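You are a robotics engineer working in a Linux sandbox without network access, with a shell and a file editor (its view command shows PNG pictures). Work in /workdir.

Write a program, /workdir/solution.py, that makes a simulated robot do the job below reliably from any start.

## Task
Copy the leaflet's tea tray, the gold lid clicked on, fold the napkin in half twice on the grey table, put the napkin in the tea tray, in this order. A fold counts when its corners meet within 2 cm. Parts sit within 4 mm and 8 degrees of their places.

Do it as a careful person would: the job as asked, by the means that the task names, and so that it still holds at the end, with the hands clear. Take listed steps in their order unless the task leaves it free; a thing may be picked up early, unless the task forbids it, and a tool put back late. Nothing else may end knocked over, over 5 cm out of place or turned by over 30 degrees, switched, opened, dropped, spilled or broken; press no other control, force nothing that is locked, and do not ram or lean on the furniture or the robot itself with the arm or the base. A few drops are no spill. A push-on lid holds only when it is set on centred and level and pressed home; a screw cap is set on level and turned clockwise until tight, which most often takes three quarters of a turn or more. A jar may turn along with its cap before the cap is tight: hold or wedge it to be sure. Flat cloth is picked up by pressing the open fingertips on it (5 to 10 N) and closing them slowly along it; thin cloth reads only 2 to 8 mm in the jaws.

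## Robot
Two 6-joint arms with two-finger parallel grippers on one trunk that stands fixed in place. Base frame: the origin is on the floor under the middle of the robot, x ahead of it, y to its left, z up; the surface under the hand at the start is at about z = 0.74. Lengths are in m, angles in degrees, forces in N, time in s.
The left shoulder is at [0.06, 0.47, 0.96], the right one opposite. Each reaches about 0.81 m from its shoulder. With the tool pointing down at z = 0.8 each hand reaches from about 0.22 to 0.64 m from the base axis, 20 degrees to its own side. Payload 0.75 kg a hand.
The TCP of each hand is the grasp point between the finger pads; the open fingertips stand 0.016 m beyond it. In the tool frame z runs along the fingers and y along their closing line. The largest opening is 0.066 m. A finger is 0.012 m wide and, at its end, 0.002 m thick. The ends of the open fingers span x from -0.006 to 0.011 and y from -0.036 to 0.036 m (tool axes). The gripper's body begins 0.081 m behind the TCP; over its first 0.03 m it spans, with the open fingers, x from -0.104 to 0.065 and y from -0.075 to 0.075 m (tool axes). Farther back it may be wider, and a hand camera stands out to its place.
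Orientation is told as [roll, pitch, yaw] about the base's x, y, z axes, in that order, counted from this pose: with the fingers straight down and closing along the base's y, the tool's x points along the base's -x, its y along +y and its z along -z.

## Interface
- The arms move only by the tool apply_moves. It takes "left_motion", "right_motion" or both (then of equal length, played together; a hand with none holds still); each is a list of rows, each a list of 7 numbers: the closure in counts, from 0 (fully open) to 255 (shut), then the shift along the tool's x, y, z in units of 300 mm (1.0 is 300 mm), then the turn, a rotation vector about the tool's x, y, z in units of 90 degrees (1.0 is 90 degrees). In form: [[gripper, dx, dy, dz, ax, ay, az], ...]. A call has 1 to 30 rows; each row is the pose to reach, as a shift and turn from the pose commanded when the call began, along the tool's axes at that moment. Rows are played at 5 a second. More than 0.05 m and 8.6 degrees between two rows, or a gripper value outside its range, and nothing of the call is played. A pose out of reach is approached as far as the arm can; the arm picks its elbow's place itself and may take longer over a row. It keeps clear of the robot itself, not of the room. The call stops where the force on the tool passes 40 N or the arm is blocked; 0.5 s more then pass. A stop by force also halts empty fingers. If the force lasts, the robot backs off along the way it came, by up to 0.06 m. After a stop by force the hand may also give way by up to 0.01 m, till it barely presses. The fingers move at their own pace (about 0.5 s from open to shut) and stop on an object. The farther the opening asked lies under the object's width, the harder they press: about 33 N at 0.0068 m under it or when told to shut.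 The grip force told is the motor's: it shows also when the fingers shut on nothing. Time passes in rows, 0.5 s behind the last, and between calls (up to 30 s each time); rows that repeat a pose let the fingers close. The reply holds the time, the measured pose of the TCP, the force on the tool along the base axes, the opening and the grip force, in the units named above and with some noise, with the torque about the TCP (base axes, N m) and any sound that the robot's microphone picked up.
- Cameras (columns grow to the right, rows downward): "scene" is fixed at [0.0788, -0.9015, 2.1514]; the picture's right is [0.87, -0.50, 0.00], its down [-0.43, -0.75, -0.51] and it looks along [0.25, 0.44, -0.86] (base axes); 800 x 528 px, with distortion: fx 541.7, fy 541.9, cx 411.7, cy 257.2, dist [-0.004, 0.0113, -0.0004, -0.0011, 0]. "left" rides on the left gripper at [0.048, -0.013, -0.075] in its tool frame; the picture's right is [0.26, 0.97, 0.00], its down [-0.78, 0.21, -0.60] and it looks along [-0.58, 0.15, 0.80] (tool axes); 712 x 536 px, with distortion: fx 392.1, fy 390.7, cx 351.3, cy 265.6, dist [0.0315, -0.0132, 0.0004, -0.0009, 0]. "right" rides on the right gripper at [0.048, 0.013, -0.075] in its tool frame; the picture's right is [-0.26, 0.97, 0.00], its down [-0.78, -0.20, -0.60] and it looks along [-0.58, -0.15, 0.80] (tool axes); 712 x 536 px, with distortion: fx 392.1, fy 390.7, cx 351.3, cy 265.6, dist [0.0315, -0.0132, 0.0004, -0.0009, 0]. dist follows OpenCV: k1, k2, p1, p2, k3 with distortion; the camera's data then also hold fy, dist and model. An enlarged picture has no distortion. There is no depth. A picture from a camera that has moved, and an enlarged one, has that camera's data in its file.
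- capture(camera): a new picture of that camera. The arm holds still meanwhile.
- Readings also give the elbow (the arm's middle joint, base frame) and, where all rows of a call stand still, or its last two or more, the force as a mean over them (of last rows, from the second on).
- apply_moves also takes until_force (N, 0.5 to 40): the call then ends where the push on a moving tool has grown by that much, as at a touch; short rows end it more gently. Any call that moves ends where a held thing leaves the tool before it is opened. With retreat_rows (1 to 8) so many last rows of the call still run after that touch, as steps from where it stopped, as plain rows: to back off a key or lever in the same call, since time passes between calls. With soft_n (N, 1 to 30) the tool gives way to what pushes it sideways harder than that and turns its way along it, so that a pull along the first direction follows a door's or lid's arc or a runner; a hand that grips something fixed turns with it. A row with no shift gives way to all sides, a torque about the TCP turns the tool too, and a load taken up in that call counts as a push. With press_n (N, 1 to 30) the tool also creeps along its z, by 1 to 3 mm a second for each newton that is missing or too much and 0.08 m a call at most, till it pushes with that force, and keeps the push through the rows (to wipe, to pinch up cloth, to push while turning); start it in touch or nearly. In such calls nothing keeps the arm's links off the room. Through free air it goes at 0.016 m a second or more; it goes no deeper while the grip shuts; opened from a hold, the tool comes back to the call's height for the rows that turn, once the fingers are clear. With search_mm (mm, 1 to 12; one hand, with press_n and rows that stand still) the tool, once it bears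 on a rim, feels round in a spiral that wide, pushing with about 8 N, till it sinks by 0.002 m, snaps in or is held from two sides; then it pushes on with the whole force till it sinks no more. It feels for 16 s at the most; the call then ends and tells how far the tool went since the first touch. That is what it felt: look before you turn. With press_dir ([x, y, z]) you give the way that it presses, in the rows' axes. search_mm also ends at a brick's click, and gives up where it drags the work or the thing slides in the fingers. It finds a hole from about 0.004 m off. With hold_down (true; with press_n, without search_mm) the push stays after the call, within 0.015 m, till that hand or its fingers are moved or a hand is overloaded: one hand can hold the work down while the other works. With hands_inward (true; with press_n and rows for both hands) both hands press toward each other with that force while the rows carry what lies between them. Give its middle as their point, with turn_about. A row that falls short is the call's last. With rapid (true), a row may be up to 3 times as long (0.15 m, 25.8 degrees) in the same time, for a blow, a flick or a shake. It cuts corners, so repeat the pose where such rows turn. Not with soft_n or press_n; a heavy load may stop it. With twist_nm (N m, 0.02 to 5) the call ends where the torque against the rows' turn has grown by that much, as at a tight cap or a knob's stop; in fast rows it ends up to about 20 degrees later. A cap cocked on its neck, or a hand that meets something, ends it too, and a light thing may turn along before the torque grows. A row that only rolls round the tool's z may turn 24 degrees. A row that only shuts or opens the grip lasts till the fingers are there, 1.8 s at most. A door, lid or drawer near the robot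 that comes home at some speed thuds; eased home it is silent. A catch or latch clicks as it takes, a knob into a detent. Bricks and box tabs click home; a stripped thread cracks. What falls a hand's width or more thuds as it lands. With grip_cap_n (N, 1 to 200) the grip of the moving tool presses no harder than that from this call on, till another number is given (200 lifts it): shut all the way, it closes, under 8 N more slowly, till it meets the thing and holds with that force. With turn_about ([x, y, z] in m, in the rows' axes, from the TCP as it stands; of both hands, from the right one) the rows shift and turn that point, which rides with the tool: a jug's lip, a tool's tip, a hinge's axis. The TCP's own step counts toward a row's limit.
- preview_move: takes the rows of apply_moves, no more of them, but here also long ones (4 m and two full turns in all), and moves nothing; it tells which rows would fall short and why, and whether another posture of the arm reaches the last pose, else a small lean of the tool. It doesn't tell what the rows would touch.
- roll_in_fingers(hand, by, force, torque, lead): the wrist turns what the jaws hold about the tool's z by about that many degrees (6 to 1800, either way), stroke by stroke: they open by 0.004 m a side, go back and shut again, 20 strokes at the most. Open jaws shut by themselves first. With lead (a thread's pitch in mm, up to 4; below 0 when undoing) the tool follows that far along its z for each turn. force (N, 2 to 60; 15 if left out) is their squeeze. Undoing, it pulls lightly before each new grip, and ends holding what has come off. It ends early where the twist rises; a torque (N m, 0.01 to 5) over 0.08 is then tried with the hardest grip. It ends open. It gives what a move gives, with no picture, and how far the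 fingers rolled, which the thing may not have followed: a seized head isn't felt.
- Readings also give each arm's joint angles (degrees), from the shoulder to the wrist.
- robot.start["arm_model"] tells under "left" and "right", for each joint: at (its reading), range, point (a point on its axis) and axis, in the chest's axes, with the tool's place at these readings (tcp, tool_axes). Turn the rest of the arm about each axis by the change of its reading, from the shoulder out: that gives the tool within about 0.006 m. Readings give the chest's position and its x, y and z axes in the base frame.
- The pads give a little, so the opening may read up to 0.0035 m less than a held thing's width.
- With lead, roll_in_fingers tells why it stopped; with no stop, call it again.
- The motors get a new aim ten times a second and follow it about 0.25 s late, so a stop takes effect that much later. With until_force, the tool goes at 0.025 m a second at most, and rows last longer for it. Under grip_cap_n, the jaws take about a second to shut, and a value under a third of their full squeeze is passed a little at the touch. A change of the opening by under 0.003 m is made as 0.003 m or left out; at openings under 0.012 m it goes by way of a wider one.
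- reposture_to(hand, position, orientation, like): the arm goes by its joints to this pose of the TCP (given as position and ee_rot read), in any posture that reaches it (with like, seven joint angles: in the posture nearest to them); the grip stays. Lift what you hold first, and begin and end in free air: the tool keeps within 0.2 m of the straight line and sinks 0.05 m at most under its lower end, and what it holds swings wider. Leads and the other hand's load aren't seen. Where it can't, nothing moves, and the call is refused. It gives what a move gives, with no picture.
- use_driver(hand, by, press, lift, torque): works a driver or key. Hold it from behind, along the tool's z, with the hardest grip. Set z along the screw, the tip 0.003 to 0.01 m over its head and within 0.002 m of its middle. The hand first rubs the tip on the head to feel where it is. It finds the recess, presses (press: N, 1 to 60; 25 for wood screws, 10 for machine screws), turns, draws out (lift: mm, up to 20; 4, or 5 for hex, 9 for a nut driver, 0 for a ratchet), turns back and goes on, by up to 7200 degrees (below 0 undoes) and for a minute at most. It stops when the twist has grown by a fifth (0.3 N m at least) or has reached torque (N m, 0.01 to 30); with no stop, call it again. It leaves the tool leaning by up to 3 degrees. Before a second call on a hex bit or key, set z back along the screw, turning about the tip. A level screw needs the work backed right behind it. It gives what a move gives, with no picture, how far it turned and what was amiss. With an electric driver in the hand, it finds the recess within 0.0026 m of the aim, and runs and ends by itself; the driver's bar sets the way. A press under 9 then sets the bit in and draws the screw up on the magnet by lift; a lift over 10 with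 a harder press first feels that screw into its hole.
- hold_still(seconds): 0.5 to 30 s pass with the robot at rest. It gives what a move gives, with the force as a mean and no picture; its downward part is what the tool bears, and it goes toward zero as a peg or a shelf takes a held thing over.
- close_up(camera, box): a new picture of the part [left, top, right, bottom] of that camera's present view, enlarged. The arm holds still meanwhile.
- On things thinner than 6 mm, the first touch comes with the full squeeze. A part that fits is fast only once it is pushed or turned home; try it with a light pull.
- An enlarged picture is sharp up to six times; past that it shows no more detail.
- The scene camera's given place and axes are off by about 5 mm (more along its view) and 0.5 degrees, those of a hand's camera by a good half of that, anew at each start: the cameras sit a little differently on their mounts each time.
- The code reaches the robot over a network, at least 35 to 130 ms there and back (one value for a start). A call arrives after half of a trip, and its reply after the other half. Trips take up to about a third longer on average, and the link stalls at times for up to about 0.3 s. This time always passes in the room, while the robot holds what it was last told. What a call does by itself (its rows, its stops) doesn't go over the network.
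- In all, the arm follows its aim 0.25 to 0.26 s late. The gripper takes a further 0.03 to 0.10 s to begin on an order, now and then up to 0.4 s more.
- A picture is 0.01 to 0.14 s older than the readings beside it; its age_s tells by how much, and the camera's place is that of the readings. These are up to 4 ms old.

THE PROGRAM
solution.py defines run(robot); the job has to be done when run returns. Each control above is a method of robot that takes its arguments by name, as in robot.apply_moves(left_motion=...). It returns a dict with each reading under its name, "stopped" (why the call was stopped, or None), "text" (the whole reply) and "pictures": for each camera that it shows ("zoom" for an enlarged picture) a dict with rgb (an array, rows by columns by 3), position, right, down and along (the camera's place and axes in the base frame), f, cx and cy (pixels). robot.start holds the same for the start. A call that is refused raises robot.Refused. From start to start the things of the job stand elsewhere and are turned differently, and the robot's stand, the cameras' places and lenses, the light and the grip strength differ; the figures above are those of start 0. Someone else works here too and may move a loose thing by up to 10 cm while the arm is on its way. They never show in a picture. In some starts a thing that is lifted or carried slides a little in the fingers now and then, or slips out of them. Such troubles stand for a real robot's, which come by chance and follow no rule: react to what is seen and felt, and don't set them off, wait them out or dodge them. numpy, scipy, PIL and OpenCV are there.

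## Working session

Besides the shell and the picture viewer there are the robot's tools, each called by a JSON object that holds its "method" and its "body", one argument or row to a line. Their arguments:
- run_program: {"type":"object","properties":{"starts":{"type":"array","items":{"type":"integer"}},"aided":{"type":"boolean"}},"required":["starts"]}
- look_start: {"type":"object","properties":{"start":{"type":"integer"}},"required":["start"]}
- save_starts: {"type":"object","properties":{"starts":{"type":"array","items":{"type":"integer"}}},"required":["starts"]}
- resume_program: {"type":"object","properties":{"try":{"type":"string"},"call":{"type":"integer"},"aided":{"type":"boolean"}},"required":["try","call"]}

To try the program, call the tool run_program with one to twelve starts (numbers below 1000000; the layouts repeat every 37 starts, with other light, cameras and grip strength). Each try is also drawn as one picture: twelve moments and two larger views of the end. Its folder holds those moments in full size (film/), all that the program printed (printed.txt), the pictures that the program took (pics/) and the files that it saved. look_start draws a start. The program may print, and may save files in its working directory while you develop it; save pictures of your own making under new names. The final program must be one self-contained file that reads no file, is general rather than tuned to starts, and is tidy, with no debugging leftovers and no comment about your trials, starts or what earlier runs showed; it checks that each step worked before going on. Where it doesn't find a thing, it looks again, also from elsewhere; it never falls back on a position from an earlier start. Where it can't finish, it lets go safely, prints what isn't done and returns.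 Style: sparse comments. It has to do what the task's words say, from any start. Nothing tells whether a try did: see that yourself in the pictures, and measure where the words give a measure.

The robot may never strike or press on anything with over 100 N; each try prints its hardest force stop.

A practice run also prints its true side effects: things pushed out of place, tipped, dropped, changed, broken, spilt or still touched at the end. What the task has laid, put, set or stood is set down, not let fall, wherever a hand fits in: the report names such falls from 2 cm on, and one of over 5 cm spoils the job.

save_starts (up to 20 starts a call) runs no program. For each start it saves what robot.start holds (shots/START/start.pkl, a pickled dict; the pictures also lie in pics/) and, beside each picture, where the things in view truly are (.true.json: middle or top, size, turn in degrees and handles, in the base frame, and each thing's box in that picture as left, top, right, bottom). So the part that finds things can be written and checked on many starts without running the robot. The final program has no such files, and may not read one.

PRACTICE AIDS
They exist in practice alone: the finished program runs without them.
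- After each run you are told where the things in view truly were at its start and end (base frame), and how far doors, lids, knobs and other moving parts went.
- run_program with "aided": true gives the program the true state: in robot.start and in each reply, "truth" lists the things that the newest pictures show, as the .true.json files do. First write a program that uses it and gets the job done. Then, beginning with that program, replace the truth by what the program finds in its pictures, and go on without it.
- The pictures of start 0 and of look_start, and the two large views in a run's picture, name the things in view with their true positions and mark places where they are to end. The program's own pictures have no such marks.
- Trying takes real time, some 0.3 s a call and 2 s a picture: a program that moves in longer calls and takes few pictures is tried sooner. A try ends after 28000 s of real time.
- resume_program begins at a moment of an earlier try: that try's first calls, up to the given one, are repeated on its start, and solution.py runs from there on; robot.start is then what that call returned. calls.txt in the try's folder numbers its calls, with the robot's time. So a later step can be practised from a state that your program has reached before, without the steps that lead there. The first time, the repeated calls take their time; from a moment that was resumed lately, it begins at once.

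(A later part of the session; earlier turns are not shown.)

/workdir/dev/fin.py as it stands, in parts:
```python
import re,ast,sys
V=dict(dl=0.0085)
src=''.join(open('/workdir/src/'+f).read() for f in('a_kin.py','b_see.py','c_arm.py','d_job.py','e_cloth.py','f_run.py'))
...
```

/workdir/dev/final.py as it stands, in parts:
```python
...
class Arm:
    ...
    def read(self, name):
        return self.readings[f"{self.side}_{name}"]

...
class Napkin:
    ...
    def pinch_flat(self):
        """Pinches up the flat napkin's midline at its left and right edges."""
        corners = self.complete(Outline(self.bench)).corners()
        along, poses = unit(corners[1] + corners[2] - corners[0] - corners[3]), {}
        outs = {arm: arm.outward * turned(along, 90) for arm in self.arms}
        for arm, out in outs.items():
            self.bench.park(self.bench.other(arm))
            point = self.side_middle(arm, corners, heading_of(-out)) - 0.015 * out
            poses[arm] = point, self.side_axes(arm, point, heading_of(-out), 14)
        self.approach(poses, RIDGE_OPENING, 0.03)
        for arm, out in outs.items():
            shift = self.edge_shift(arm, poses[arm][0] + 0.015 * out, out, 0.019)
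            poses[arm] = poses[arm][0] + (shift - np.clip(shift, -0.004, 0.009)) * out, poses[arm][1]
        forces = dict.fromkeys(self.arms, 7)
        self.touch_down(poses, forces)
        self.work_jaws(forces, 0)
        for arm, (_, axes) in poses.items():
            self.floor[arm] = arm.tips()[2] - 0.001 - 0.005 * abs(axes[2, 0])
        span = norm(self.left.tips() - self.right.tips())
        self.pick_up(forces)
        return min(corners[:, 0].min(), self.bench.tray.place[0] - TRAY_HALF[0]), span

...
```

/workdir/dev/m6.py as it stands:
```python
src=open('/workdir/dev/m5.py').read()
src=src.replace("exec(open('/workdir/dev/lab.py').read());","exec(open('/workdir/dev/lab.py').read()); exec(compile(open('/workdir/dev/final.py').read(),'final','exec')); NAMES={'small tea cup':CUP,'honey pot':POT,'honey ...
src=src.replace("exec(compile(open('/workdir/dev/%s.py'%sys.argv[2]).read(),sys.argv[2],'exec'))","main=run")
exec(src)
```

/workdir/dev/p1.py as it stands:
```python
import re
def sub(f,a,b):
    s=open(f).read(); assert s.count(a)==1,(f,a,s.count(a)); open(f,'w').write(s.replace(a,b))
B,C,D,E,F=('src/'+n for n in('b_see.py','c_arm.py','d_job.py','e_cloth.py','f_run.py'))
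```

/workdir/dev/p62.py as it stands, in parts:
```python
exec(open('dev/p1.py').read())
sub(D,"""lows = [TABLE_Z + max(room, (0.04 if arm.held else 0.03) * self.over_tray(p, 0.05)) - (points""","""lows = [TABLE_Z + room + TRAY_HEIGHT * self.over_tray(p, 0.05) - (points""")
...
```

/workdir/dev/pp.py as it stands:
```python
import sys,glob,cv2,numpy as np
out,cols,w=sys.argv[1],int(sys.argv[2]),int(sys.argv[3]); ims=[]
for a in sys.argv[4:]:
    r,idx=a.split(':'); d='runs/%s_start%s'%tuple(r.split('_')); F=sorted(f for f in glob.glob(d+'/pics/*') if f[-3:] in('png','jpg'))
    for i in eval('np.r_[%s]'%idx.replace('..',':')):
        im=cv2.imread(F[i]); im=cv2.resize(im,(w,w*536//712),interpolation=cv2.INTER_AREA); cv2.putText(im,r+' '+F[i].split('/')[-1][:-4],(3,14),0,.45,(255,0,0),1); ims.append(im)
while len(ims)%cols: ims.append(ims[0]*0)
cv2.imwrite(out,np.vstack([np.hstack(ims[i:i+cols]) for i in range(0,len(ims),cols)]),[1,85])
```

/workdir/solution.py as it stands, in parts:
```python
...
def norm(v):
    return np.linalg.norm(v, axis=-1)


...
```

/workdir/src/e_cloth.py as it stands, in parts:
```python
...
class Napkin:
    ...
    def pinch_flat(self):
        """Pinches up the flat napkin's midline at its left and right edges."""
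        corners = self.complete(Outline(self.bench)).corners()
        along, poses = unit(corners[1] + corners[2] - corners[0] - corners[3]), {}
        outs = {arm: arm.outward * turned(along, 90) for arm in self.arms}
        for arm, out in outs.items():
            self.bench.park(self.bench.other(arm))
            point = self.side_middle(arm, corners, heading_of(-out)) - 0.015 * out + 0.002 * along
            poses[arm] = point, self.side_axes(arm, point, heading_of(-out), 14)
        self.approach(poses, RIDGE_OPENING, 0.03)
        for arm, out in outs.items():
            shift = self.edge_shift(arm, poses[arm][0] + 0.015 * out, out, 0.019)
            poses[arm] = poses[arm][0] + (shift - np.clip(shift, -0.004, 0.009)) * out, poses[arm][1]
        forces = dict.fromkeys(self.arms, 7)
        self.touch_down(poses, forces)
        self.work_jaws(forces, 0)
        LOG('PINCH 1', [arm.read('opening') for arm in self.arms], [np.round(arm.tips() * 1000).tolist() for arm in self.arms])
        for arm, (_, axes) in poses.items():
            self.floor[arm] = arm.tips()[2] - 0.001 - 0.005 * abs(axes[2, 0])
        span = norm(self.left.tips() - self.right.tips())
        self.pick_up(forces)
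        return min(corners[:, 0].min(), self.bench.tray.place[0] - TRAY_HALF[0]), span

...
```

{"method": "run_program", "body": {
  "starts": [12,49,86,123,308,345,382,419],
  "aided": true
}}

```text
start 12: the program ran to its end; ended at 192 s after 98 calls; force stops 0; side effects: none; picture: runs/059_start12/film.png
truly, at the start (base frame, m): small tea cup middle [0.302, 0.528, 0.767], turned -171.0 degrees; small tea cup middle [0.642, 0.343, 0.767], turned 64.0 degrees; honey pot middle [0.728, 0.306, 0.777], turned -121.0 degrees; honey pot lid middle [0.284, 0.393, 0.754], turned 155.0 degrees; tea caddy middle [0.428, 0.483, 0.773], turned 168.0 degrees; tea strainer middle [0.464, 0.576, 0.754], turned -94.0 degrees; caddy lid middle [0.5, 0.399, 0.748], turned -68.0 degrees; napkin middle [0.458, 0.088, 0.74], its own corners [[0.283, 0.267, 0.741], [0.283, -0.077, 0.741], [0.624, -0.084, 0.741], [0.625, 0.26, 0.741]], 100% lying open; grey table top [0.585, 0.06, 0.74], turned -90.0 degrees; tea tray top [0.396, -0.285, 0.746], turned -90.0 degrees; tea tray middle [0.44, -0.285, 0.749], turned -90.0 degrees
truly, at the end (base frame, m): small tea cup middle [0.302, 0.528, 0.767], turned -171.0 degrees; small tea cup middle [0.642, 0.343, 0.767], turned 64.0 degrees; honey pot middle [0.728, 0.306, 0.777], turned -121.0 degrees; honey pot lid middle [0.284, 0.393, 0.754], turned 155.0 degrees; tea caddy middle [0.428, 0.483, 0.773], turned 168.0 degrees; tea strainer middle [0.464, 0.576, 0.754], turned -94.0 degrees; caddy lid middle [0.5, 0.399, 0.748], turned -68.0 degrees; napkin middle [0.409, 0.045, 0.745], its own corners [[0.341, 0.135, 0.743], [0.327, 0.124, 0.741], [0.329, 0.134, 0.741], [0.355, 0.134, 0.742]], 26%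 lying open; grey table top [0.585, 0.06, 0.74], turned -90.0 degrees; tea tray top [0.396, -0.285, 0.746], turned -90.0 degrees; tea tray middle [0.44, -0.285, 0.749], turned -90.0 degrees; tea tray leaflet middle [0.783, -0.22, 0.873], turned -79.0 degrees

start 49: the program ran to its end; ended at 192 s after 98 calls; force stops 0; side effects: none; picture: runs/059_start49/film.png
truly, at the start (base frame, m): small tea cup middle [0.302, 0.528, 0.767], turned -171.0 degrees; small tea cup middle [0.642, 0.343, 0.767], turned 64.0 degrees; honey pot middle [0.728, 0.306, 0.777], turned -121.0 degrees; honey pot lid middle [0.284, 0.393, 0.754], turned 155.0 degrees; tea caddy middle [0.428, 0.483, 0.773], turned 168.0 degrees; tea strainer middle [0.464, 0.576, 0.754], turned -94.0 degrees; caddy lid middle [0.5, 0.399, 0.748], turned -68.0 degrees; napkin middle [0.458, 0.088, 0.74], its own corners [[0.283, 0.267, 0.741], [0.283, -0.077, 0.741], [0.624, -0.084, 0.741], [0.625, 0.26, 0.741]], 100% lying open; grey table top [0.585, 0.06, 0.74], turned -90.0 degrees; tea tray top [0.396, -0.285, 0.746], turned -90.0 degrees; tea tray middle [0.44, -0.285, 0.749], turned -90.0 degrees
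truly, at the end (base frame, m): small tea cup middle [0.302, 0.528, 0.767], turned -171.0 degrees; small tea cup middle [0.642, 0.343, 0.767], turned 64.0 degrees; honey pot middle [0.728, 0.306, 0.777], turned -121.0 degrees; tea caddy middle [0.428, 0.483, 0.773], turned 168.0 degrees; caddy lid middle [0.5, 0.399, 0.748], turned -68.0 degrees; napkin middle [0.421, 0.043, 0.744], its own corners [[0.348, 0.135, 0.742], [0.34, 0.124, 0.741], [0.353, 0.137, 0.741], [0.364, 0.135, 0.742]], 27% lying open; grey table top [0.585, 0.06, 0.74], turned -90.0 degrees; tea tray top [0.396, -0.285, 0.746], turned -90.0 degrees; tea tray middle [0.44, -0.285, 0.749], turned -90.0 degrees; tea tray leaflet middle [0.783, -0.22, 0.873], turned -79.0 degrees

start 86: the program ran to its end; ended at 192 s after 93 calls; force stops 0; side effects: none; picture: runs/059_start86/film.png
truly, at the start (base frame, m): small tea cup middle [0.302, 0.528, 0.767], turned -171.0 degrees; small tea cup middle [0.642, 0.343, 0.767], turned 64.0 degrees; honey pot middle [0.728, 0.306, 0.777], turned -121.0 degrees; honey pot lid middle [0.284, 0.393, 0.754], turned 155.0 degrees; tea caddy middle [0.428, 0.484, 0.773], turned 168.0 degrees; tea strainer middle [0.464, 0.576, 0.754], turned -94.0 degrees; caddy lid middle [0.5, 0.4, 0.748], turned -68.0 degrees; napkin middle [0.458, 0.088, 0.74], its own corners [[0.283, 0.267, 0.741], [0.283, -0.076, 0.741], [0.624, -0.083, 0.741], [0.624, 0.26, 0.741]], 100% lying open; grey table top [0.585, 0.06, 0.74], turned -90.0 degrees; tea tray top [0.397, -0.285, 0.746], turned -90.0 degrees; tea tray middle [0.44, -0.285, 0.749], turned -90.0 degrees
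truly, at the end (base frame, m): small tea cup middle [0.302, 0.528, 0.767], turned -171.0 degrees; small tea cup middle [0.642, 0.343, 0.767], turned 64.0 degrees; honey pot middle [0.728, 0.306, 0.777], turned -121.0 degrees; honey pot lid middle [0.284, 0.393, 0.754], turned 155.0 degrees; tea caddy middle [0.428, 0.484, 0.773], turned 168.0 degrees; tea strainer middle [0.464, 0.576, 0.754], turned -94.0 degrees; caddy lid middle [0.5, 0.4, 0.748], turned -68.0 degrees; napkin middle [0.423, 0.045, 0.743], its own corners [[0.35, 0.134, 0.743], [0.338, 0.123, 0.741], [0.345, 0.136, 0.741], [0.366, 0.135, 0.742]], 28% lying open; grey table top [0.585, 0.06, 0.74], turned -90.0 degrees; tea tray top [0.397, -0.285, 0.746], turned -90.0 degrees; tea tray middle [0.44, -0.285, 0.749], turned -90.0 degrees; tea tray leaflet middle [0.783, -0.22, 0.873], turned -79.0 degrees

start 123: the program ran to its end; ended at 172 s after 79 calls; force stops 0; side effects: none; picture: runs/059_start123/film.png
truly, at the start (base frame, m): small tea cup middle [0.302, 0.528, 0.767], turned -171.0 degrees; small tea cup middle [0.642, 0.343, 0.767], turned 64.0 degrees; honey pot middle [0.728, 0.306, 0.777], turned -121.0 degrees; honey pot lid middle [0.284, 0.393, 0.754], turned 155.0 degrees; tea caddy middle [0.428, 0.483, 0.773], turned 168.0 degrees; tea strainer middle [0.464, 0.576, 0.754], turned -94.0 degrees; caddy lid middle [0.5, 0.399, 0.748], turned -68.0 degrees; napkin middle [0.458, 0.088, 0.74], its own corners [[0.283, 0.267, 0.741], [0.283, -0.077, 0.741], [0.624, -0.084, 0.741], [0.625, 0.26, 0.741]], 100% lying open; grey table top [0.585, 0.06, 0.74], turned -90.0 degrees; tea tray top [0.396, -0.285, 0.746], turned -90.0 degrees; tea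 tray middle [0.44, -0.285, 0.749], turned -90.0 degrees
truly, at the end (base frame, m): small tea cup middle [0.302, 0.528, 0.767], turned -171.0 degrees; small tea cup middle [0.642, 0.343, 0.767], turned 64.0 degrees; honey pot middle [0.728, 0.306, 0.777], turned -121.0 degrees; honey pot lid middle [0.284, 0.393, 0.754], turned 155.0 degrees; tea caddy middle [0.428, 0.483, 0.773], turned 168.0 degrees; tea strainer middle [0.464, 0.576, 0.754], turned -94.0 degrees; caddy lid middle [0.5, 0.399, 0.748], turned -68.0 degrees; napkin middle [0.426, 0.053, 0.746], its own corners [[0.333, 0.128, 0.742], [0.318, 0.127, 0.741], [0.445, 0.173, 0.741], [0.49, 0.159, 0.753]], 33% lying open; grey table top [0.585, 0.06, 0.74], turned -90.0 degrees; tea tray top [0.396, -0.285, 0.746], turned -90.0 degrees; tea tray middle [0.44, -0.285, 0.749], turned -90.0 degrees; tea tray leaflet middle [0.783, -0.22, 0.873], turned -79.0 degrees
Traceback (most recent call last):
  File "solution.py", line 1884, in run
    try: main(rec)
         ~~~~^^^^^
  File "solution.py", line 1935, in main
    N.fold_once(); N.fold_again()
                   ~~~~~~~~~~~~^^
  File "solution.py", line 1706, in fold_again
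    self.see_square()
    ~~~~~~~~~~~~~~~^^
  File "solution.py", line 1715, in see_square
    raise GiveUp("the second fold went wrong")
<run_path>.GiveUp: the second fold went wrong

start 308: the program ran to its end; ended at 232 s after 121 calls; force stops 0; side effects: none; picture: runs/059_start308/film.png
truly, at the start (base frame, m): small tea cup middle [0.302, 0.528, 0.767], turned -171.0 degrees; small tea cup middle [0.642, 0.343, 0.767], turned 64.0 degrees; honey pot middle [0.728, 0.306, 0.777], turned -121.0 degrees; tea caddy middle [0.428, 0.483, 0.773], turned 168.0 degrees; tea strainer middle [0.464, 0.576, 0.754], turned -94.0 degrees; caddy lid middle [0.5, 0.399, 0.748], turned -68.0 degrees; napkin middle [0.458, 0.088, 0.74], its own corners [[0.283, 0.267, 0.741], [0.283, -0.077, 0.741], [0.624, -0.084, 0.741], [0.625, 0.26, 0.741]], 100% lying open; grey table top [0.585, 0.06, 0.74], turned -90.0 degrees; tea tray top [0.396, -0.285, 0.746], turned -90.0 degrees
truly, at the end (base frame, m): small tea cup middle [0.302, 0.528, 0.767], turned -171.0 degrees; small tea cup middle [0.642, 0.343, 0.767], turned 64.0 degrees; honey pot middle [0.728, 0.306, 0.777], turned -121.0 degrees; honey pot lid middle [0.284, 0.393, 0.754], turned 155.0 degrees; tea caddy middle [0.428, 0.483, 0.773], turned 168.0 degrees; tea strainer middle [0.464, 0.576, 0.754], turned -94.0 degrees; caddy lid middle [0.5, 0.399, 0.748], turned -68.0 degrees; napkin middle [0.404, -0.302, 0.749], its own corners [[0.343, -0.206, 0.749], [0.332, -0.209, 0.747], [0.343, -0.196, 0.747], [0.361, -0.206, 0.748]], 28% lying open; grey table top [0.585, 0.06, 0.74], turned -90.0 degrees; tea tray top [0.396, -0.285, 0.746], turned -90.0 degrees; tea tray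 middle [0.44, -0.285, 0.749], turned -90.0 degrees; tea tray leaflet middle [0.783, -0.22, 0.873], turned -79.0 degrees

start 345: the program ran to its end; ended at 282 s after 143 calls; force stops 0; side effects: none; picture: runs/059_start345/film.png
truly, at the start (base frame, m): small tea cup middle [0.302, 0.528, 0.767], turned -171.0 degrees; small tea cup middle [0.642, 0.343, 0.767], turned 64.0 degrees; honey pot middle [0.728, 0.306, 0.777], turned -121.0 degrees; honey pot lid middle [0.284, 0.393, 0.754], turned 155.0 degrees; tea caddy middle [0.428, 0.483, 0.773], turned 168.0 degrees; tea strainer middle [0.464, 0.576, 0.754], turned -94.0 degrees; caddy lid middle [0.5, 0.399, 0.748], turned -68.0 degrees; napkin middle [0.458, 0.088, 0.74], its own corners [[0.283, 0.267, 0.741], [0.283, -0.077, 0.741], [0.624, -0.084, 0.741], [0.625, 0.26, 0.741]], 100% lying open; grey table top [0.585, 0.06, 0.74], turned -90.0 degrees; tea tray top [0.396, -0.285, 0.746], turned -90.0 degrees
truly, at the end (base frame, m): small tea cup middle [0.302, 0.528, 0.767], turned -171.0 degrees; small tea cup middle [0.642, 0.343, 0.767], turned 64.0 degrees; honey pot middle [0.728, 0.306, 0.777], turned -121.0 degrees; tea caddy middle [0.428, 0.483, 0.773], turned 168.0 degrees; tea strainer middle [0.464, 0.576, 0.754], turned -94.0 degrees; caddy lid middle [0.5, 0.399, 0.748], turned -68.0 degrees; napkin middle [0.4, -0.3, 0.749], its own corners [[0.307, -0.217, 0.747], [0.323, -0.221, 0.747], [0.333, -0.213, 0.748], [0.329, -0.211, 0.749]], 27% lying open; grey table top [0.585, 0.06, 0.74], turned -90.0 degrees; tea tray top [0.396, -0.285, 0.746], turned -90.0 degrees; tea tray middle [0.44, -0.285, 0.749], turned -90.0 degrees; tea tray leaflet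 middle [0.783, -0.22, 0.873], turned -79.0 degrees

start 382: the program ran to its end; ended at 237 s after 121 calls; force stops 0; side effects: none; picture: runs/059_start382/film.png
truly, at the start (base frame, m): small tea cup middle [0.302, 0.528, 0.767], turned -171.0 degrees; small tea cup middle [0.642, 0.343, 0.767], turned 64.0 degrees; honey pot middle [0.728, 0.306, 0.777], turned -121.0 degrees; honey pot lid middle [0.284, 0.393, 0.754], turned 155.0 degrees; tea caddy middle [0.428, 0.483, 0.773], turned 168.0 degrees; tea strainer middle [0.464, 0.576, 0.754], turned -94.0 degrees; caddy lid middle [0.5, 0.399, 0.748], turned -68.0 degrees; napkin middle [0.458, 0.088, 0.74], its own corners [[0.283, 0.267, 0.741], [0.283, -0.077, 0.741], [0.624, -0.084, 0.741], [0.625, 0.26, 0.741]], 100% lying open; grey table top [0.585, 0.06, 0.74], turned -90.0 degrees; tea tray top [0.396, -0.285, 0.746], turned -90.0 degrees; tea tray middle [0.44, -0.285, 0.749], turned -90.0 degrees
truly, at the end (base frame, m): small tea cup middle [0.302, 0.528, 0.767], turned -171.0 degrees; small tea cup middle [0.642, 0.343, 0.767], turned 64.0 degrees; honey pot middle [0.728, 0.306, 0.777], turned -121.0 degrees; honey pot lid middle [0.284, 0.393, 0.754], turned 155.0 degrees; tea caddy middle [0.428, 0.483, 0.773], turned 168.0 degrees; tea strainer middle [0.464, 0.576, 0.754], turned -94.0 degrees; caddy lid middle [0.5, 0.399, 0.748], turned -68.0 degrees; napkin middle [0.399, -0.302, 0.749], its own corners [[0.341, -0.207, 0.749], [0.32, -0.212, 0.747], [0.327, -0.2, 0.747], [0.357, -0.207, 0.748]], 29% lying open; grey table top [0.585, 0.06, 0.74], turned -90.0 degrees; tea tray top [0.396, -0.285, 0.746], turned -90.0 degrees; tea tray middle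 [0.44, -0.285, 0.749], turned -90.0 degrees; tea tray leaflet middle [0.783, -0.22, 0.873], turned -79.0 degrees

start 419: the program ran to its end; ended at 398 s after 216 calls; force stops 0; side effects: none; picture: runs/059_start419/film.png
truly, at the start (base frame, m): small tea cup middle [0.302, 0.528, 0.767], turned -171.0 degrees; small tea cup middle [0.642, 0.343, 0.767], turned 64.0 degrees; honey pot middle [0.728, 0.306, 0.777], turned -121.0 degrees; honey pot lid middle [0.284, 0.393, 0.754], turned 155.0 degrees; tea caddy middle [0.428, 0.483, 0.773], turned 168.0 degrees; tea strainer middle [0.464, 0.576, 0.754], turned -94.0 degrees; caddy lid middle [0.5, 0.399, 0.748], turned -68.0 degrees; napkin middle [0.458, 0.088, 0.74], its own corners [[0.283, 0.267, 0.741], [0.283, -0.077, 0.741], [0.624, -0.084, 0.741], [0.625, 0.26, 0.741]], 100% lying open; grey table top [0.585, 0.06, 0.74], turned -90.0 degrees; tea tray top [0.396, -0.285, 0.746], turned -90.0 degrees; tea tray middle [0.44, -0.285, 0.749], turned -90.0 degrees
truly, at the end (base frame, m): small tea cup middle [0.302, 0.528, 0.767], turned -171.0 degrees; small tea cup middle [0.642, 0.343, 0.767], turned 64.0 degrees; honey pot middle [0.728, 0.306, 0.777], turned -121.0 degrees; honey pot lid middle [0.284, 0.393, 0.754], turned 155.0 degrees; tea caddy middle [0.428, 0.483, 0.773], turned 168.0 degrees; tea strainer middle [0.464, 0.576, 0.754], turned -94.0 degrees; caddy lid middle [0.5, 0.399, 0.748], turned -68.0 degrees; napkin middle [0.39, -0.311, 0.75], its own corners [[0.311, -0.225, 0.747], [0.295, -0.247, 0.747], [0.292, -0.25, 0.747], [0.36, -0.195, 0.747]], 29% lying open; grey table top [0.585, 0.06, 0.74], turned -90.0 degrees; tea tray top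 [0.396, -0.285, 0.746], turned -90.0 degrees; tea tray middle [0.44, -0.285, 0.749], turned -90.0 degrees; tea tray leaflet middle [0.783, -0.22, 0.873], turned -79.0 degrees
the fingers did not catch both layers
the fingers did not catch both layers
the fingers did not catch both layers
```

```bash
cd /workdir && cp dev/final_058.py solution.py; for s in 12 49 86 123 308 345 382 419; do r=runs/059_start$s; echo $r; grep -h "GAPS\|Trace\|Error\|slide" $r/log.txt | grep -v "2 pinched\|2 laid\|2 down\|3 laid\|3 before" | cut -d']' -f2- | cut -c1-110 | sed 's/GAPS//'; done
```

```text
runs/059_start12
 FOLD 1  [[19,-5,0],[4,-5,0],[-13,-342,0],[-28,-342,0]] S 347 top 0.754
 2 hang0  [[12,-1,-4],[2,2,-6],[-19,-25,0],[-29,-22,-2]] S 39 top 0.944
 FOLD 2  [[13,0,-1],[1,11,0],[-12,-12,-2],[-24,-1,-1]] S 27 top 0.774
   P  [[14,-1,0],[1,11,0],[-13,-13,-1],[-26,-1,-1]] S 29 top 0.772
 STROKE 20 0 8  [[14,0,-1],[1,11,0],[-13,-12,-2],[-26,-1,-1]] S 29 top 0.77
   P  [[14,0,-1],[1,11,0],[-12,-12,-2],[-25,-1,-1]] S 28 top 0.77
   slide [[17.8, 0.2]]
   slide [[7.7, 4.5]]
   slide [[2.1, 3.4]]
   D  [[14,-1,0],[2,10,0],[-14,-11,-1],[-26,0,-1]] S 29 top 0.771
 STROKE 50 18 4  [[14,-1,-1],[2,10,0],[-14,-11,-2],[-26,0,-1]] S 29 top 0.771
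runs/059_start49
 FOLD 1  [[7,-7,0],[3,-5,0],[-10,-344,0],[-14,-342,0]] S 349 top 0.754
 2 hang0  [[12,-1,-6],[9,-1,-9],[-12,-16,1],[-15,-16,-2]] S 29 top 0.947
 FOLD 2  [[16,2,0],[12,14,0],[-7,-11,-1],[-11,1,-1]] S 26 top 0.778
   P  [[16,2,0],[12,14,0],[-7,-11,-1],[-11,1,-1]] S 26 top 0.777
   slide [[17.8, 0.2]]
   slide [[7.9, 4.2]]
   slide [[1.5, 3.1]]
   D  [[15,2,-1],[13,13,0],[-9,-10,-2],[-11,1,-1]] S 26 top 0.777
 STROKE 50 18 4  [[16,2,0],[13,13,0],[-8,-10,-1],[-11,1,-1]] S 26 top 0.778
   P  [[16,1,0],[13,13,0],[-8,-11,-1],[-11,1,-1]] S 26 top 0.779
   slide [[17.9, 0.1]]
   slide [[7.4, 4.5]]
   slide [[2.1, 2.7]]
   D  [[15,1,-1],[13,12,0],[-9,-10,-2],[-11,1,-1]] S 26 top 0.779
 STROKE 50 18 4  [[16,0,0],[13,13,0],[-8,-11,-1],[-11,2,-1]] S 26 top 0.779
runs/059_start86
 FOLD 1  [[4,-7,-1],[3,-6,0],[-11,-344,-1],[-12,-343,0]] S 350 top 0.754
 2 hang0  [[13,-6,-3],[7,3,-9],[-17,-20,4],[-23,-11,-2]] S 33 top 0.952
 FOLD 2  [[17,2,-1],[6,13,0],[-10,-11,-2],[-21,0,-1]] S 29 top 0.766
   P  [[18,2,0],[6,13,0],[-10,-11,-1],[-22,0,-1]] S 30 top 0.766
   slide [[35.0, 0.1]]
   slide [[7.0, 4.6]]
   slide [[0.5, 1.7]]
   D  [[16,2,-1],[6,13,0],[-12,-10,-2],[-22,1,-1]] S 30 top 0.764
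 STROKE 70 35 3  [[16,1,-1],[7,13,0],[-12,-11,-2],[-21,1,-1]] S 30 top 0.765
   P  [[16,1,-1],[7,13,0],[-12,-11,-2],[-21,1,-1]] S 30 top 0.765
 STROKE 20 0 8  [[16,1,-1],[7,13,0],[-12,-11,-2],[-21,1,-1]] S 30 top 0.765
runs/059_start123
 FOLD 1  [[43,5,0],[2,10,0],[7,-344,0],[-34,-339,0]] S 350 top 0.757
 2 hang0  [[137,11,-31],[125,-30,-31],[-15,-41,0],[-27,-82,0]] S 163 top 0.948
 FOLD 2  [[157,31,11],[127,46,0],[-15,-1,-1],[-45,14,-12]] S 175 top 0.777
 Traceback (most recent call last):
runs/059_start308
 FOLD 1  [[5,-7,0],[4,-6,0],[-11,-344,0],[-12,-343,0]] S 350 top 0.754
 2 hang0  [[16,-9,-4],[7,3,-11],[-15,-19,6],[-24,-7,-1]] S 34 top 0.947
 FOLD 2  [[15,0,0],[8,17,0],[-13,-16,-1],[-20,1,-1]] S 32 top 0.762
   P  [[15,0,0],[8,17,0],[-13,-16,-1],[-20,1,-1]] S 32 top 0.763
 STROKE 20 0 8  [[15,0,0],[8,17,0],[-13,-16,-1],[-20,1,-1]] S 32 top 0.762
   P  [[16,1,0],[8,17,0],[-12,-16,-1],[-20,0,-1]] S 32 top 0.763
   slide [[17.7, 0.3]]
   slide [[8.5, 4.5]]
   slide [[1.8, 3.2]]
   D  [[15,0,0],[8,17,0],[-13,-17,-1],[-20,0,-1]] S 32 top 0.762
 STROKE 50 18 4  [[16,-1,0],[9,17,0],[-13,-17,-1],[-20,1,-1]] S 33 top 0.763
 FOLD 2  [[16,-1,0],[9,17,0],[-13,-17,-1],[-20,1,-1]] S 33 top 0.763
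 IN TRAY  [[18,0,-1],[11,13,0],[-11,-3,-2],[-18,10,-1]] S 29 top 0.769
runs/059_start345
 FOLD 1  [[4,-8,-1],[3,-7,0],[-10,-344,-1],[-11,-343,0]] S 351 top 0.754
 2 hang0  [[17,-3,-6],[9,3,-5],[24,-36,1],[16,-30,2]] S 46 top 0.946
 FOLD 2  [[20,5,0],[9,16,0],[14,-16,0],[3,-5,0]] S 23 top 0.766
   P  [[19,5,0],[10,16,0],[13,-16,0],[4,-5,0]] S 23 top 0.765
   slide [[17.7, 0.2]]
   slide [[7.4, 4.3]]
   slide [[1.7, 3.5]]
   D  [[20,5,0],[10,16,0],[13,-16,0],[3,-5,0]] S 23 top 0.764
 STROKE 50 18 4  [[20,5,0],[10,16,0],[13,-16,0],[3,-5,0]] S 23 top 0.765
   P  [[20,5,0],[10,16,0],[13,-16,0],[3,-5,0]] S 23 top 0.766
   slide [[17.7, 0.2]]
   slide [[7.7, 4.8]]
   slide [[1.6, 3.5]]
   D  [[19,3,0],[11,15,0],[11,-17,0],[3,-5,0]] S 22 top 0.766
 STROKE 50 18 4  [[20,3,0],[11,15,0],[12,-17,0],[3,-5,0]] S 23 top 0.766
 FOLD 2  [[20,3,0],[11,15,0],[12,-17,0],[3,-5,0]] S 23 top 0.766
 IN TRAY  [[22,6,2],[10,8,1],[16,-4,0],[4,-2,-1]] S 26 top 0.77
runs/059_start382
 FOLD 1  [[6,-7,0],[3,-6,0],[-11,-344,0],[-14,-343,0]] S 350 top 0.754
 2 hang0  [[14,-11,-2],[6,6,-12],[-17,-28,10],[-25,-11,0]] S 37 top 0.946
 FOLD 2  [[17,0,0],[4,14,0],[-14,-17,-1],[-27,-3,-1]] S 35 top 0.764
   P  [[17,0,-1],[4,14,0],[-14,-17,-1],[-27,-3,0]] S 35 top 0.764
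   slide [[35.0, 0.1]]
   slide [[7.1, 4.8]]
   slide [[0.4, 1.0]]
   D  [[12,0,-2],[6,13,0],[-20,-13,-2],[-26,0,0]] S 34 top 0.76
 STROKE 70 35 3  [[15,-2,0],[6,12,0],[-18,-15,-1],[-27,-1,-1]] S 35 top 0.762
   P  [[15,-2,0],[6,12,0],[-18,-15,-1],[-27,-1,-1]] S 35 top 0.762
 STROKE 20 0 8  [[15,-2,0],[6,12,0],[-18,-15,-1],[-27,-1,-1]] S 35 top 0.762
 FOLD 2  [[15,-2,0],[6,12,0],[-18,-15,-1],[-27,-1,-1]] S 35 top 0.762
 IN TRAY  [[16,0,-1],[7,12,0],[-21,-5,-2],[-30,7,-1]] S 37 top 0.771
runs/059_start419
 FOLD 1  [[5,-8,-1],[3,-7,0],[-12,-344,-1],[-14,-343,0]] S 351 top 0.755
 FOLD 1  [[9,-3,0],[0,2,-1],[-21,-322,1],[-30,-317,0]] S 322 top 0.768
 FOLD 1  [[18,10,0],[3,-3,0],[10,-308,0],[-5,-321,0]] S 321 top 0.769
 FOLD 1  [[22,12,0],[1,-1,0],[-10,-293,0],[-31,-306,0]] S 307 top 0.77
 2 hang0  [[44,-1,-37],[-8,48,19],[-10,-47,8],[-62,2,64]] S 89 top 0.949
 FOLD 2  [[47,31,0],[-4,26,0],[-17,-63,0],[-68,-68,0]] S 113 top 0.766
   P  [[47,31,0],[-4,25,0],[-17,-62,0],[-68,-68,0]] S 112 top 0.765
   slide [[19.9, 0.2]]
   slide [[7.0, 2.8]]
   slide [[0.5, 2.4]]
   D  [[47,31,0],[-4,25,0],[-17,-60,0],[-68,-66,0]] S 111 top 0.765
 STROKE 130 20 3  [[47,30,0],[-4,25,0],[-18,-61,0],[-69,-66,0]] S 111 top 0.765
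   P  [[48,30,0],[-4,25,0],[-17,-61,0],[-69,-66,0]] S 111 top 0.765
   slide [[35.0, -0.1]]
   slide [[9.9, 8.6]]
   slide [[1.9, 2.5]]
   D  [[49,29,0],[-1,22,0],[-21,-57,0],[-71,-64,0]] S 110 top 0.767
 STROKE 40 35 6  [[48,29,0],[-2,21,0],[-21,-57,0],[-71,-65,0]] S 110 top 0.766
 FOLD 2  [[48,29,0],[-2,21,0],[-21,-57,0],[-71,-65,0]] S 110 top 0.766
 IN TRAY  [[49,30,0],[-3,-3,0],[-16,-22,0],[-68,-55,0]] S 87 top 0.773
```

```bash
cd /workdir; ls -ld --time-style=full-iso runs/059*/film.png runs/058*/film.png | awk '{print $7,$9}' | cut -c1-8,19-; python - <<'EOF'
exec(open('dev/p1.py').read())
sub(E," - 0.015 * out + 0.002 * along\n"," - 0.015 * out\n")
sub('dev/fin.py','dl=0.0085','dl=0.01')
EOF
python dev/fin.py dev/final.py && diff dev/final_058.py dev/final.py; (timeout 100 python dev/m6.py 18 2>&1 | tail -5)
```

```text
00:00:00 runs/058_start518/film.png
00:00:00 runs/058_start521/film.png
00:00:00 runs/058_start523/film.png
00:00:00 runs/058_start526/film.png
00:00:00 runs/058_start528/film.png
00:00:00 runs/058_start531/film.png
00:00:00 runs/058_start535/film.png
00:00:00 runs/058_start537/film.png
00:00:00 runs/058_start539/film.png
00:00:00 runs/058_start543/film.png
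00:00:00 runs/058_start545/film.png
00:00:00 runs/058_start554/film.png
00:00:00 runs/059_start12/film.png
00:00:00 runs/059_start123/film.png
00:00:00 runs/059_start308/film.png
00:00:00 runs/059_start345/film.png
00:00:00 runs/059_start382/film.png
00:00:00 runs/059_start419/film.png
00:00:00 runs/059_start49/film.png
00:00:00 runs/059_start86/film.png
1820 lines, longest 150
350a351,357
>     def slid_parts(self, kind):
>         """Fits for a part that may have slid down and swung in the fingers."""
>         place, axes = self.tool
>         swung = [turn(np.radians(angle) * axes[:, 1]) @ UP for angle in range(-45, 46, 15)]
>         return [self.fit_part(kind, place + axes @ PINCH - grip * axis, axis, [0.004, 0.004, 0.004, 0.1, 0.1, 0])
>                 for grip in np.arange(kind.height - 0.01, kind.grasp, -0.01) for axis in swung]
> 
842c849
<                 lows = [TABLE_Z + max(room, (0.04 if arm.held else 0.03) * self.over_tray(p, 0.05)) - (points @ axes.T)[:, 2].min() + lift for p, axes in (start, goal)]
---
>                 lows = [TABLE_Z + room + TRAY_HEIGHT * self.over_tray(p, 0.05) - (points @ axes.T)[:, 2].min() + lift for p, axes in (start, goal)]
1076,1077c1083,1086
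<             self.see_held(view, 3)
<         elif fit.share > 0.4:
---
>             return self.see_held(view, 3)
>         if fit.share < 0.5 and held.kind.height > 0.05:
>             fit = max(fit, *view.slid_parts(held.kind), key=lambda other: other.share * (other is fit or other.share > 0.6))
>         if fit.share > 0.4:
1159c1168
<             self.travel(arm, arm.drawn_in(*arm.held.tool_for(self.on_tray(at(spot, TRAY_HEIGHT + 0.022)), UP, axes)))
---
>             self.travel(arm, arm.drawn_in(*arm.held.tool_for(self.on_tray(at(spot, TRAY_HEIGHT + arm.held.kind.room_to_slide)), UP, axes)))
1215c1224
<     def inspect(self, arm, kind, seat):
---
>     def inspect(self, arm, kind, seat, slipped):
1225c1234
<             if fit.share > 0.45 and fit.count > 20:
---
>             if fit.share > 0.45 and fit.count > 20 and (not slipped or view.resembles(kind, fit)):
1239a1249
>             slipped = arm.held is None
1241c1251
<             fit, off = self.inspect(arm, kind, seat)
---
>             fit, off = self.inspect(arm, kind, seat, slipped)
1405a1416
>         self.missed = []
1461,1463c1472,1477
<         if shift is None or abs(shift) > within:
<             raise Trouble("the napkin is not where it was")
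<         return shift
---
>         if shift is not None and abs(shift) <= within:
>             return shift
>         if any(norm(point - other) < 0.005 for other in self.missed):
>             return 0.0  # A new survey has put the edge at the same place.
>         self.missed.append(point)
>         raise Trouble("the napkin is not where it was")
1627c1641
<         poses = {left: (far - 0.016 * across + 0.0085 * along, hand_axes(heading_of(across), 6)),
---
>         poses = {left: (far - 0.016 * across + 0.01 * along, hand_axes(heading_of(across), 6)),
real 59 sim 607 calls 351 [('cup', [113.0, 35.0, 6.0]), ('cup', [113.0, 105.0, 6.0]), ('honey pot', [114.0, -35.0, 6.0]), ('pot lid', [113.0, -35.0, 75.0]), ('caddy', [113.0, -106.0, 6.0]), ('strainer', [114.0, 105.0, 34.0]), ('gold lid', [114.0, -107.0, 63.0])]
```

```bash
cd /workdir && cp dev/final.py solution.py && cp dev/final.py dev/final_060.py
```

```text
(no output)
```

{"method": "run_program", "body": {
  "starts": [556,559,562,570]
}}

```text
start 556: the program ran to its end; ended at 757 s after 473 calls; force stops 0; side effects: none; picture: runs/060_start556/film.png
truly, at the start (base frame, m): small tea cup middle [0.45, 0.443, 0.767], turned 89.0 degrees; small tea cup middle [0.293, 0.442, 0.767], turned -104.0 degrees; honey pot middle [0.683, 0.26, 0.777], turned -140.0 degrees; honey pot lid middle [0.335, 0.311, 0.754], turned 45.0 degrees; tea caddy middle [0.466, 0.29, 0.773], turned -171.0 degrees; tea strainer middle [0.65, 0.438, 0.754], turned -165.0 degrees; caddy lid middle [0.455, 0.526, 0.748], turned -155.0 degrees; napkin middle [0.441, 0.017, 0.74], its own corners [[0.267, 0.197, 0.741], [0.265, -0.146, 0.741], [0.606, -0.156, 0.741], [0.609, 0.188, 0.741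]], 100% lying open; grey table top [0.535, 0.01, 0.74], turned -90.0 degrees; tea tray top [0.346, -0.335, 0.746], turned -90.0 degrees; tea tray middle [0.39, -0.335, 0.749], turned -90.0 degrees
truly, at the end (base frame, m): small tea cup middle [0.503, -0.3, 0.773], turned 30.0 degrees; small tea cup middle [0.503, -0.23, 0.773], turned 155.0 degrees; honey pot middle [0.503, -0.371, 0.783], turned 180.0 degrees; honey pot lid middle [0.504, -0.371, 0.827], turned -27.0 degrees; tea caddy middle [0.502, -0.441, 0.779], turned 154.0 degrees; tea strainer middle [0.503, -0.231, 0.789], turned 135.0 degrees; caddy lid middle [0.502, -0.441, 0.81], turned 133.0 degrees; napkin middle [0.354, -0.346, 0.75], its own corners [[0.254, -0.271, 0.747], [0.277, -0.268, 0.747], [0.276, -0.265, 0.748], [0.279, -0.264, 0.748]], 28% lying open; grey table top [0.535, 0.01, 0.74], turned -90.0 degrees; tea tray top [0.346, -0.335, 0.746], turned -90.0 degrees; tea tray middle [0.39, -0.335, 0.749], turned -90.0 degrees; tea tray leaflet middle [0.739, -0.223, 0.873], turned -95.0 degrees
the cup slipped out
the cup slipped out

start 559: the program ran to its end; ended at 778 s after 478 calls; force stops 0; side effects: none; picture: runs/060_start559/film.png
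truly, at the start (base frame, m): small tea cup middle [0.398, 0.4, 0.767], turned 113.0 degrees; small tea cup middle [0.311, 0.298, 0.767], turned 18.0 degrees; honey pot middle [0.644, 0.407, 0.777], turned -55.0 degrees; honey pot lid middle [0.52, 0.493, 0.754], turned 40.0 degrees; tea caddy middle [0.635, 0.294, 0.773], turned -142.0 degrees; tea strainer middle [0.335, 0.542, 0.754], turned 78.0 degrees; caddy lid middle [0.407, 0.282, 0.748], turned 143.0 degrees; napkin middle [0.491, 0.022, 0.74], its own corners [[0.293, 0.175, 0.741], [0.34, -0.165, 0.741], [0.679, -0.125, 0.744], [0.632, 0.215, 0.741]], 100% lying open; grey table top [0.585, 0.01, 0.74], turned -90.0 degrees; tea tray top [0.396, -0.335, 0.746], turned -90.0 degrees; tea tray middle [0.44, -0.335, 0.749], turned -90.0 degrees
truly, at the end (base frame, m): small tea cup middle [0.551, -0.301, 0.773], turned 48.0 degrees; small tea cup middle [0.551, -0.231, 0.773], turned -48.0 degrees; honey pot middle [0.551, -0.371, 0.783], turned -127.0 degrees; honey pot lid middle [0.55, -0.371, 0.827], turned -77.0 degrees; tea caddy middle [0.551, -0.441, 0.779], turned 160.0 degrees; tea strainer middle [0.55, -0.231, 0.788], turned -17.0 degrees; caddy lid middle [0.551, -0.441, 0.81], turned 98.0 degrees; napkin middle [0.399, -0.359, 0.752], its own corners [[0.315, -0.243, 0.747], [0.336, -0.309, 0.747], [0.358, -0.277, 0.746], [0.339, -0.242, 0.747]], 29% lying open; grey table top [0.585, 0.01, 0.74], turned -90.0 degrees; tea tray top [0.395, -0.336, 0.746], turned -90.0 degrees; tea tray middle [0.438, -0.336, 0.749], turned -90.0 degrees; tea tray leaflet middle [0.79, -0.255, 0.873], turned -82.0 degrees
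the cup slipped out
the honey pot is not where it was

start 562: the program ran to its end; ended at 740 s after 437 calls; force stops 0; side effects: none; picture: runs/060_start562/film.png
truly, at the start (base frame, m): small tea cup middle [0.307, 0.451, 0.767], turned 35.0 degrees; small tea cup middle [0.304, 0.292, 0.767], turned 98.0 degrees; honey pot middle [0.392, 0.228, 0.777], turned -123.0 degrees; honey pot lid middle [0.592, 0.488, 0.754], turned -135.0 degrees; tea caddy middle [0.544, 0.266, 0.773], turned 165.0 degrees; tea strainer middle [0.727, 0.195, 0.754], turned 29.0 degrees; caddy lid middle [0.471, 0.399, 0.748], turned -94.0 degrees; napkin middle [0.442, -0.002, 0.74], its own corners [[0.258, 0.167, 0.741], [0.276, -0.176, 0.741], [0.617, -0.165, 0.741], [0.599, 0.178, 0.741]], 100% lying open; grey table top [0.585, -0.04, 0.74], turned -90.0 degrees; tea tray top [0.396, -0.385, 0.746], turned -90.0 degrees; tea tray middle [0.44, -0.385, 0.749], turned -90.0 degrees; tea tray leaflet middle [0.794, -0.294, 0.873], turned -88.0 degrees
truly, at the end (base frame, m): small tea cup middle [0.553, -0.35, 0.773], turned -23.0 degrees; small tea cup middle [0.553, -0.28, 0.773], turned 35.0 degrees; honey pot middle [0.553, -0.42, 0.783], turned -149.0 degrees; honey pot lid middle [0.551, -0.42, 0.827], turned 113.0 degrees; tea caddy middle [0.553, -0.491, 0.779], turned 20.0 degrees; tea strainer middle [0.552, -0.281, 0.788], turned -53.0 degrees; caddy lid middle [0.553, -0.491, 0.81], turned 107.0 degrees; napkin middle [0.404, -0.396, 0.749], its own corners [[0.324, -0.31, 0.747], [0.323, -0.317, 0.747], [0.336, -0.293, 0.747], [0.339, -0.313, 0.749]], 29% lying open; grey table top [0.585, -0.04, 0.74], turned -90.0 degrees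; tea tray top [0.396, -0.385, 0.746], turned -90.0 degrees; tea tray middle [0.44, -0.385, 0.749], turned -90.0 degrees; tea tray leaflet middle [0.794, -0.294, 0.873], turned -88.0 degrees
the tray is not where it was

start 570: the program ran to its end; ended at 691 s after 416 calls; force stops 0; side effects: none; picture: runs/060_start570/film.png
truly, at the start (base frame, m): small tea cup middle [0.392, 0.229, 0.767], turned -96.0 degrees; small tea cup middle [0.29, 0.298, 0.767], turned 159.0 degrees; honey pot middle [0.406, 0.131, 0.777], turned 159.0 degrees; honey pot lid middle [0.604, 0.371, 0.754], turned -117.0 degrees; tea caddy middle [0.672, 0.123, 0.773], turned -24.0 degrees; tea strainer middle [0.711, 0.234, 0.754], turned 169.0 degrees; caddy lid middle [0.409, 0.405, 0.748], turned 97.0 degrees; napkin middle [0.464, -0.121, 0.74], its own corners [[0.282, 0.051, 0.741], [0.296, -0.292, 0.741], [0.637, -0.286, 0.741], [0.624, 0.057, 0.741]], 100% lying open; grey table top [0.585, -0.14, 0.74], turned -90.0 degrees; tea tray top [0.396, -0.485, 0.746], turned -90.0 degrees; tea tray middle [0.44, -0.485, 0.749], turned -90.0 degrees
truly, at the end (base frame, m): small tea cup middle [0.553, -0.38, 0.773], turned 175.0 degrees; small tea cup middle [0.553, -0.45, 0.773], turned 130.0 degrees; honey pot middle [0.552, -0.52, 0.783], turned 36.0 degrees; honey pot lid middle [0.552, -0.52, 0.827], turned 141.0 degrees; tea caddy middle [0.553, -0.591, 0.779], turned -177.0 degrees; tea strainer middle [0.553, -0.38, 0.788], turned 94.0 degrees; caddy lid middle [0.553, -0.591, 0.81], turned -53.0 degrees; napkin middle [0.406, -0.5, 0.749], its own corners [[0.314, -0.416, 0.747], [0.33, -0.423, 0.747], [0.334, -0.417, 0.747], [0.331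, -0.416, 0.748]], 27% lying open; grey table top [0.585, -0.14, 0.74], turned -90.0 degrees; tea tray middle [0.44, -0.485, 0.749], turned -90.0 degrees; tea tray leaflet middle [0.767, -0.383, 0.873], turned -95.0 degrees
```

```bash
cd /workdir; cmp solution.py runs/060_start570/solution.py && echo same; grep -nE "LOG|GAPS|open\(|pickle|truth|#D" solution.py | head; python - <<'EOF'
import numpy as np
K={556:[[254,-271,747],[277,-268,747],[276,-265,748],[279,-264,748]],559:[[315,-243,747],[336,-309,747],[358,-277,746],[339,-242,747]],562:[[324,-310,747],[323,-317,747],[336,-293,747],[339,-313,749]],570:[[314,-416,747],[330,-423,747],[334,-417,747],[331,-416,748]]}
for s,k in K.items():
    k=np.array(k); print(s,np.linalg.norm(k[:,None]-k,axis=2).max().round(1))
EOF
python dev/pp.py dev/n135.jpg 6 330 060_559:-15..0 060_556:-1 060_562:-1 060_570:-1
```

```text
same
556 26.0
559 69.3
562 27.3
570 20.0
```

View /workdir/dev/n135.jpg

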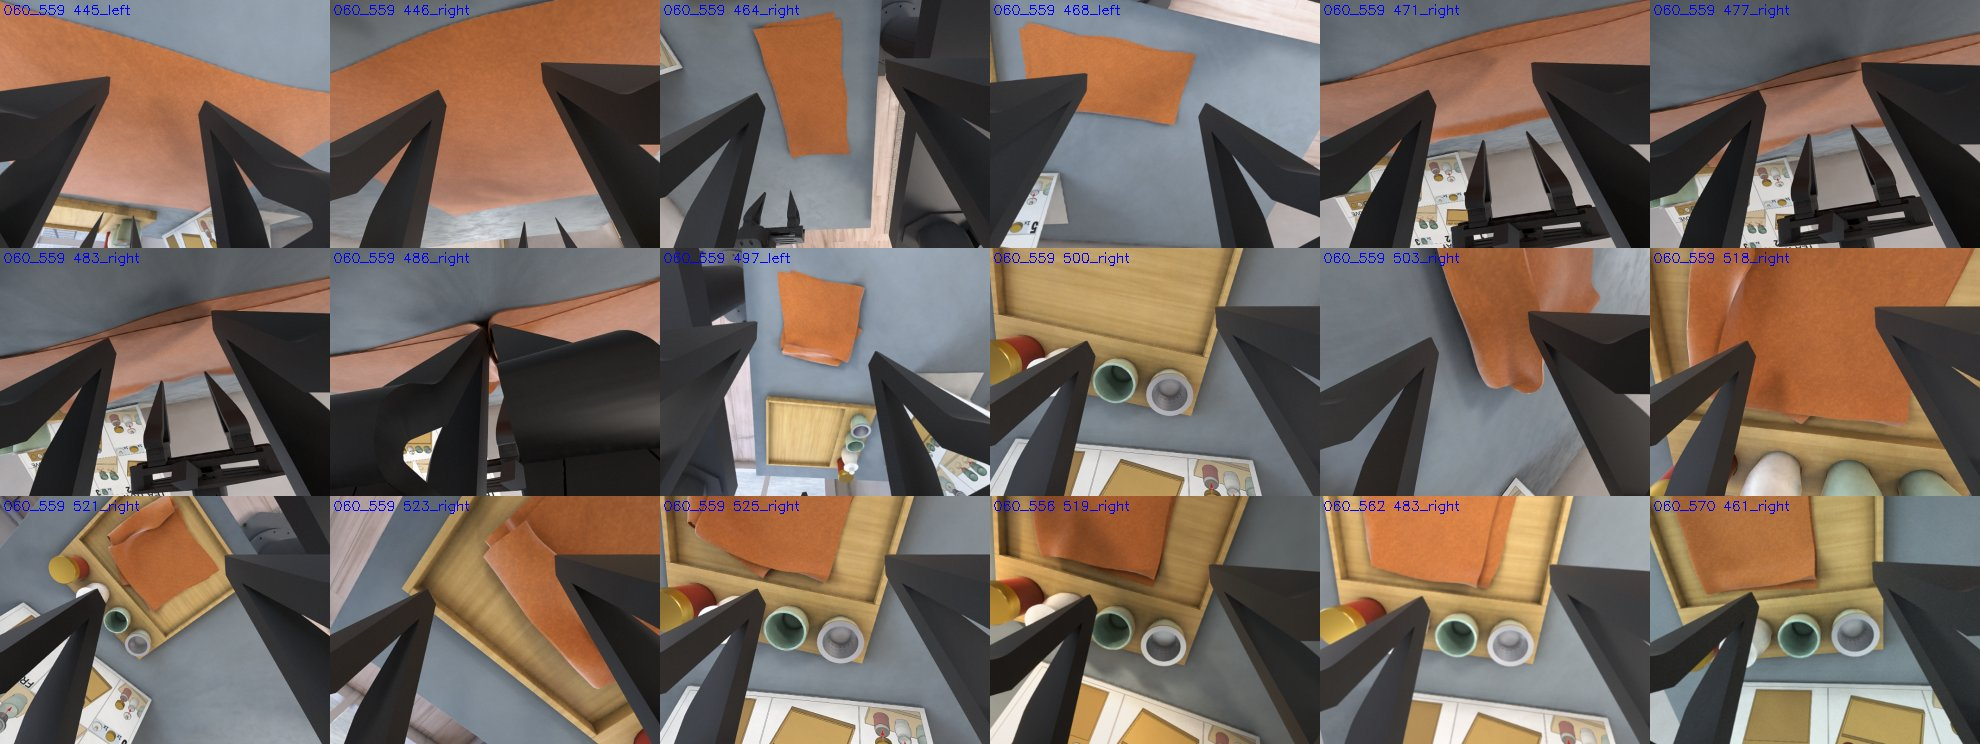

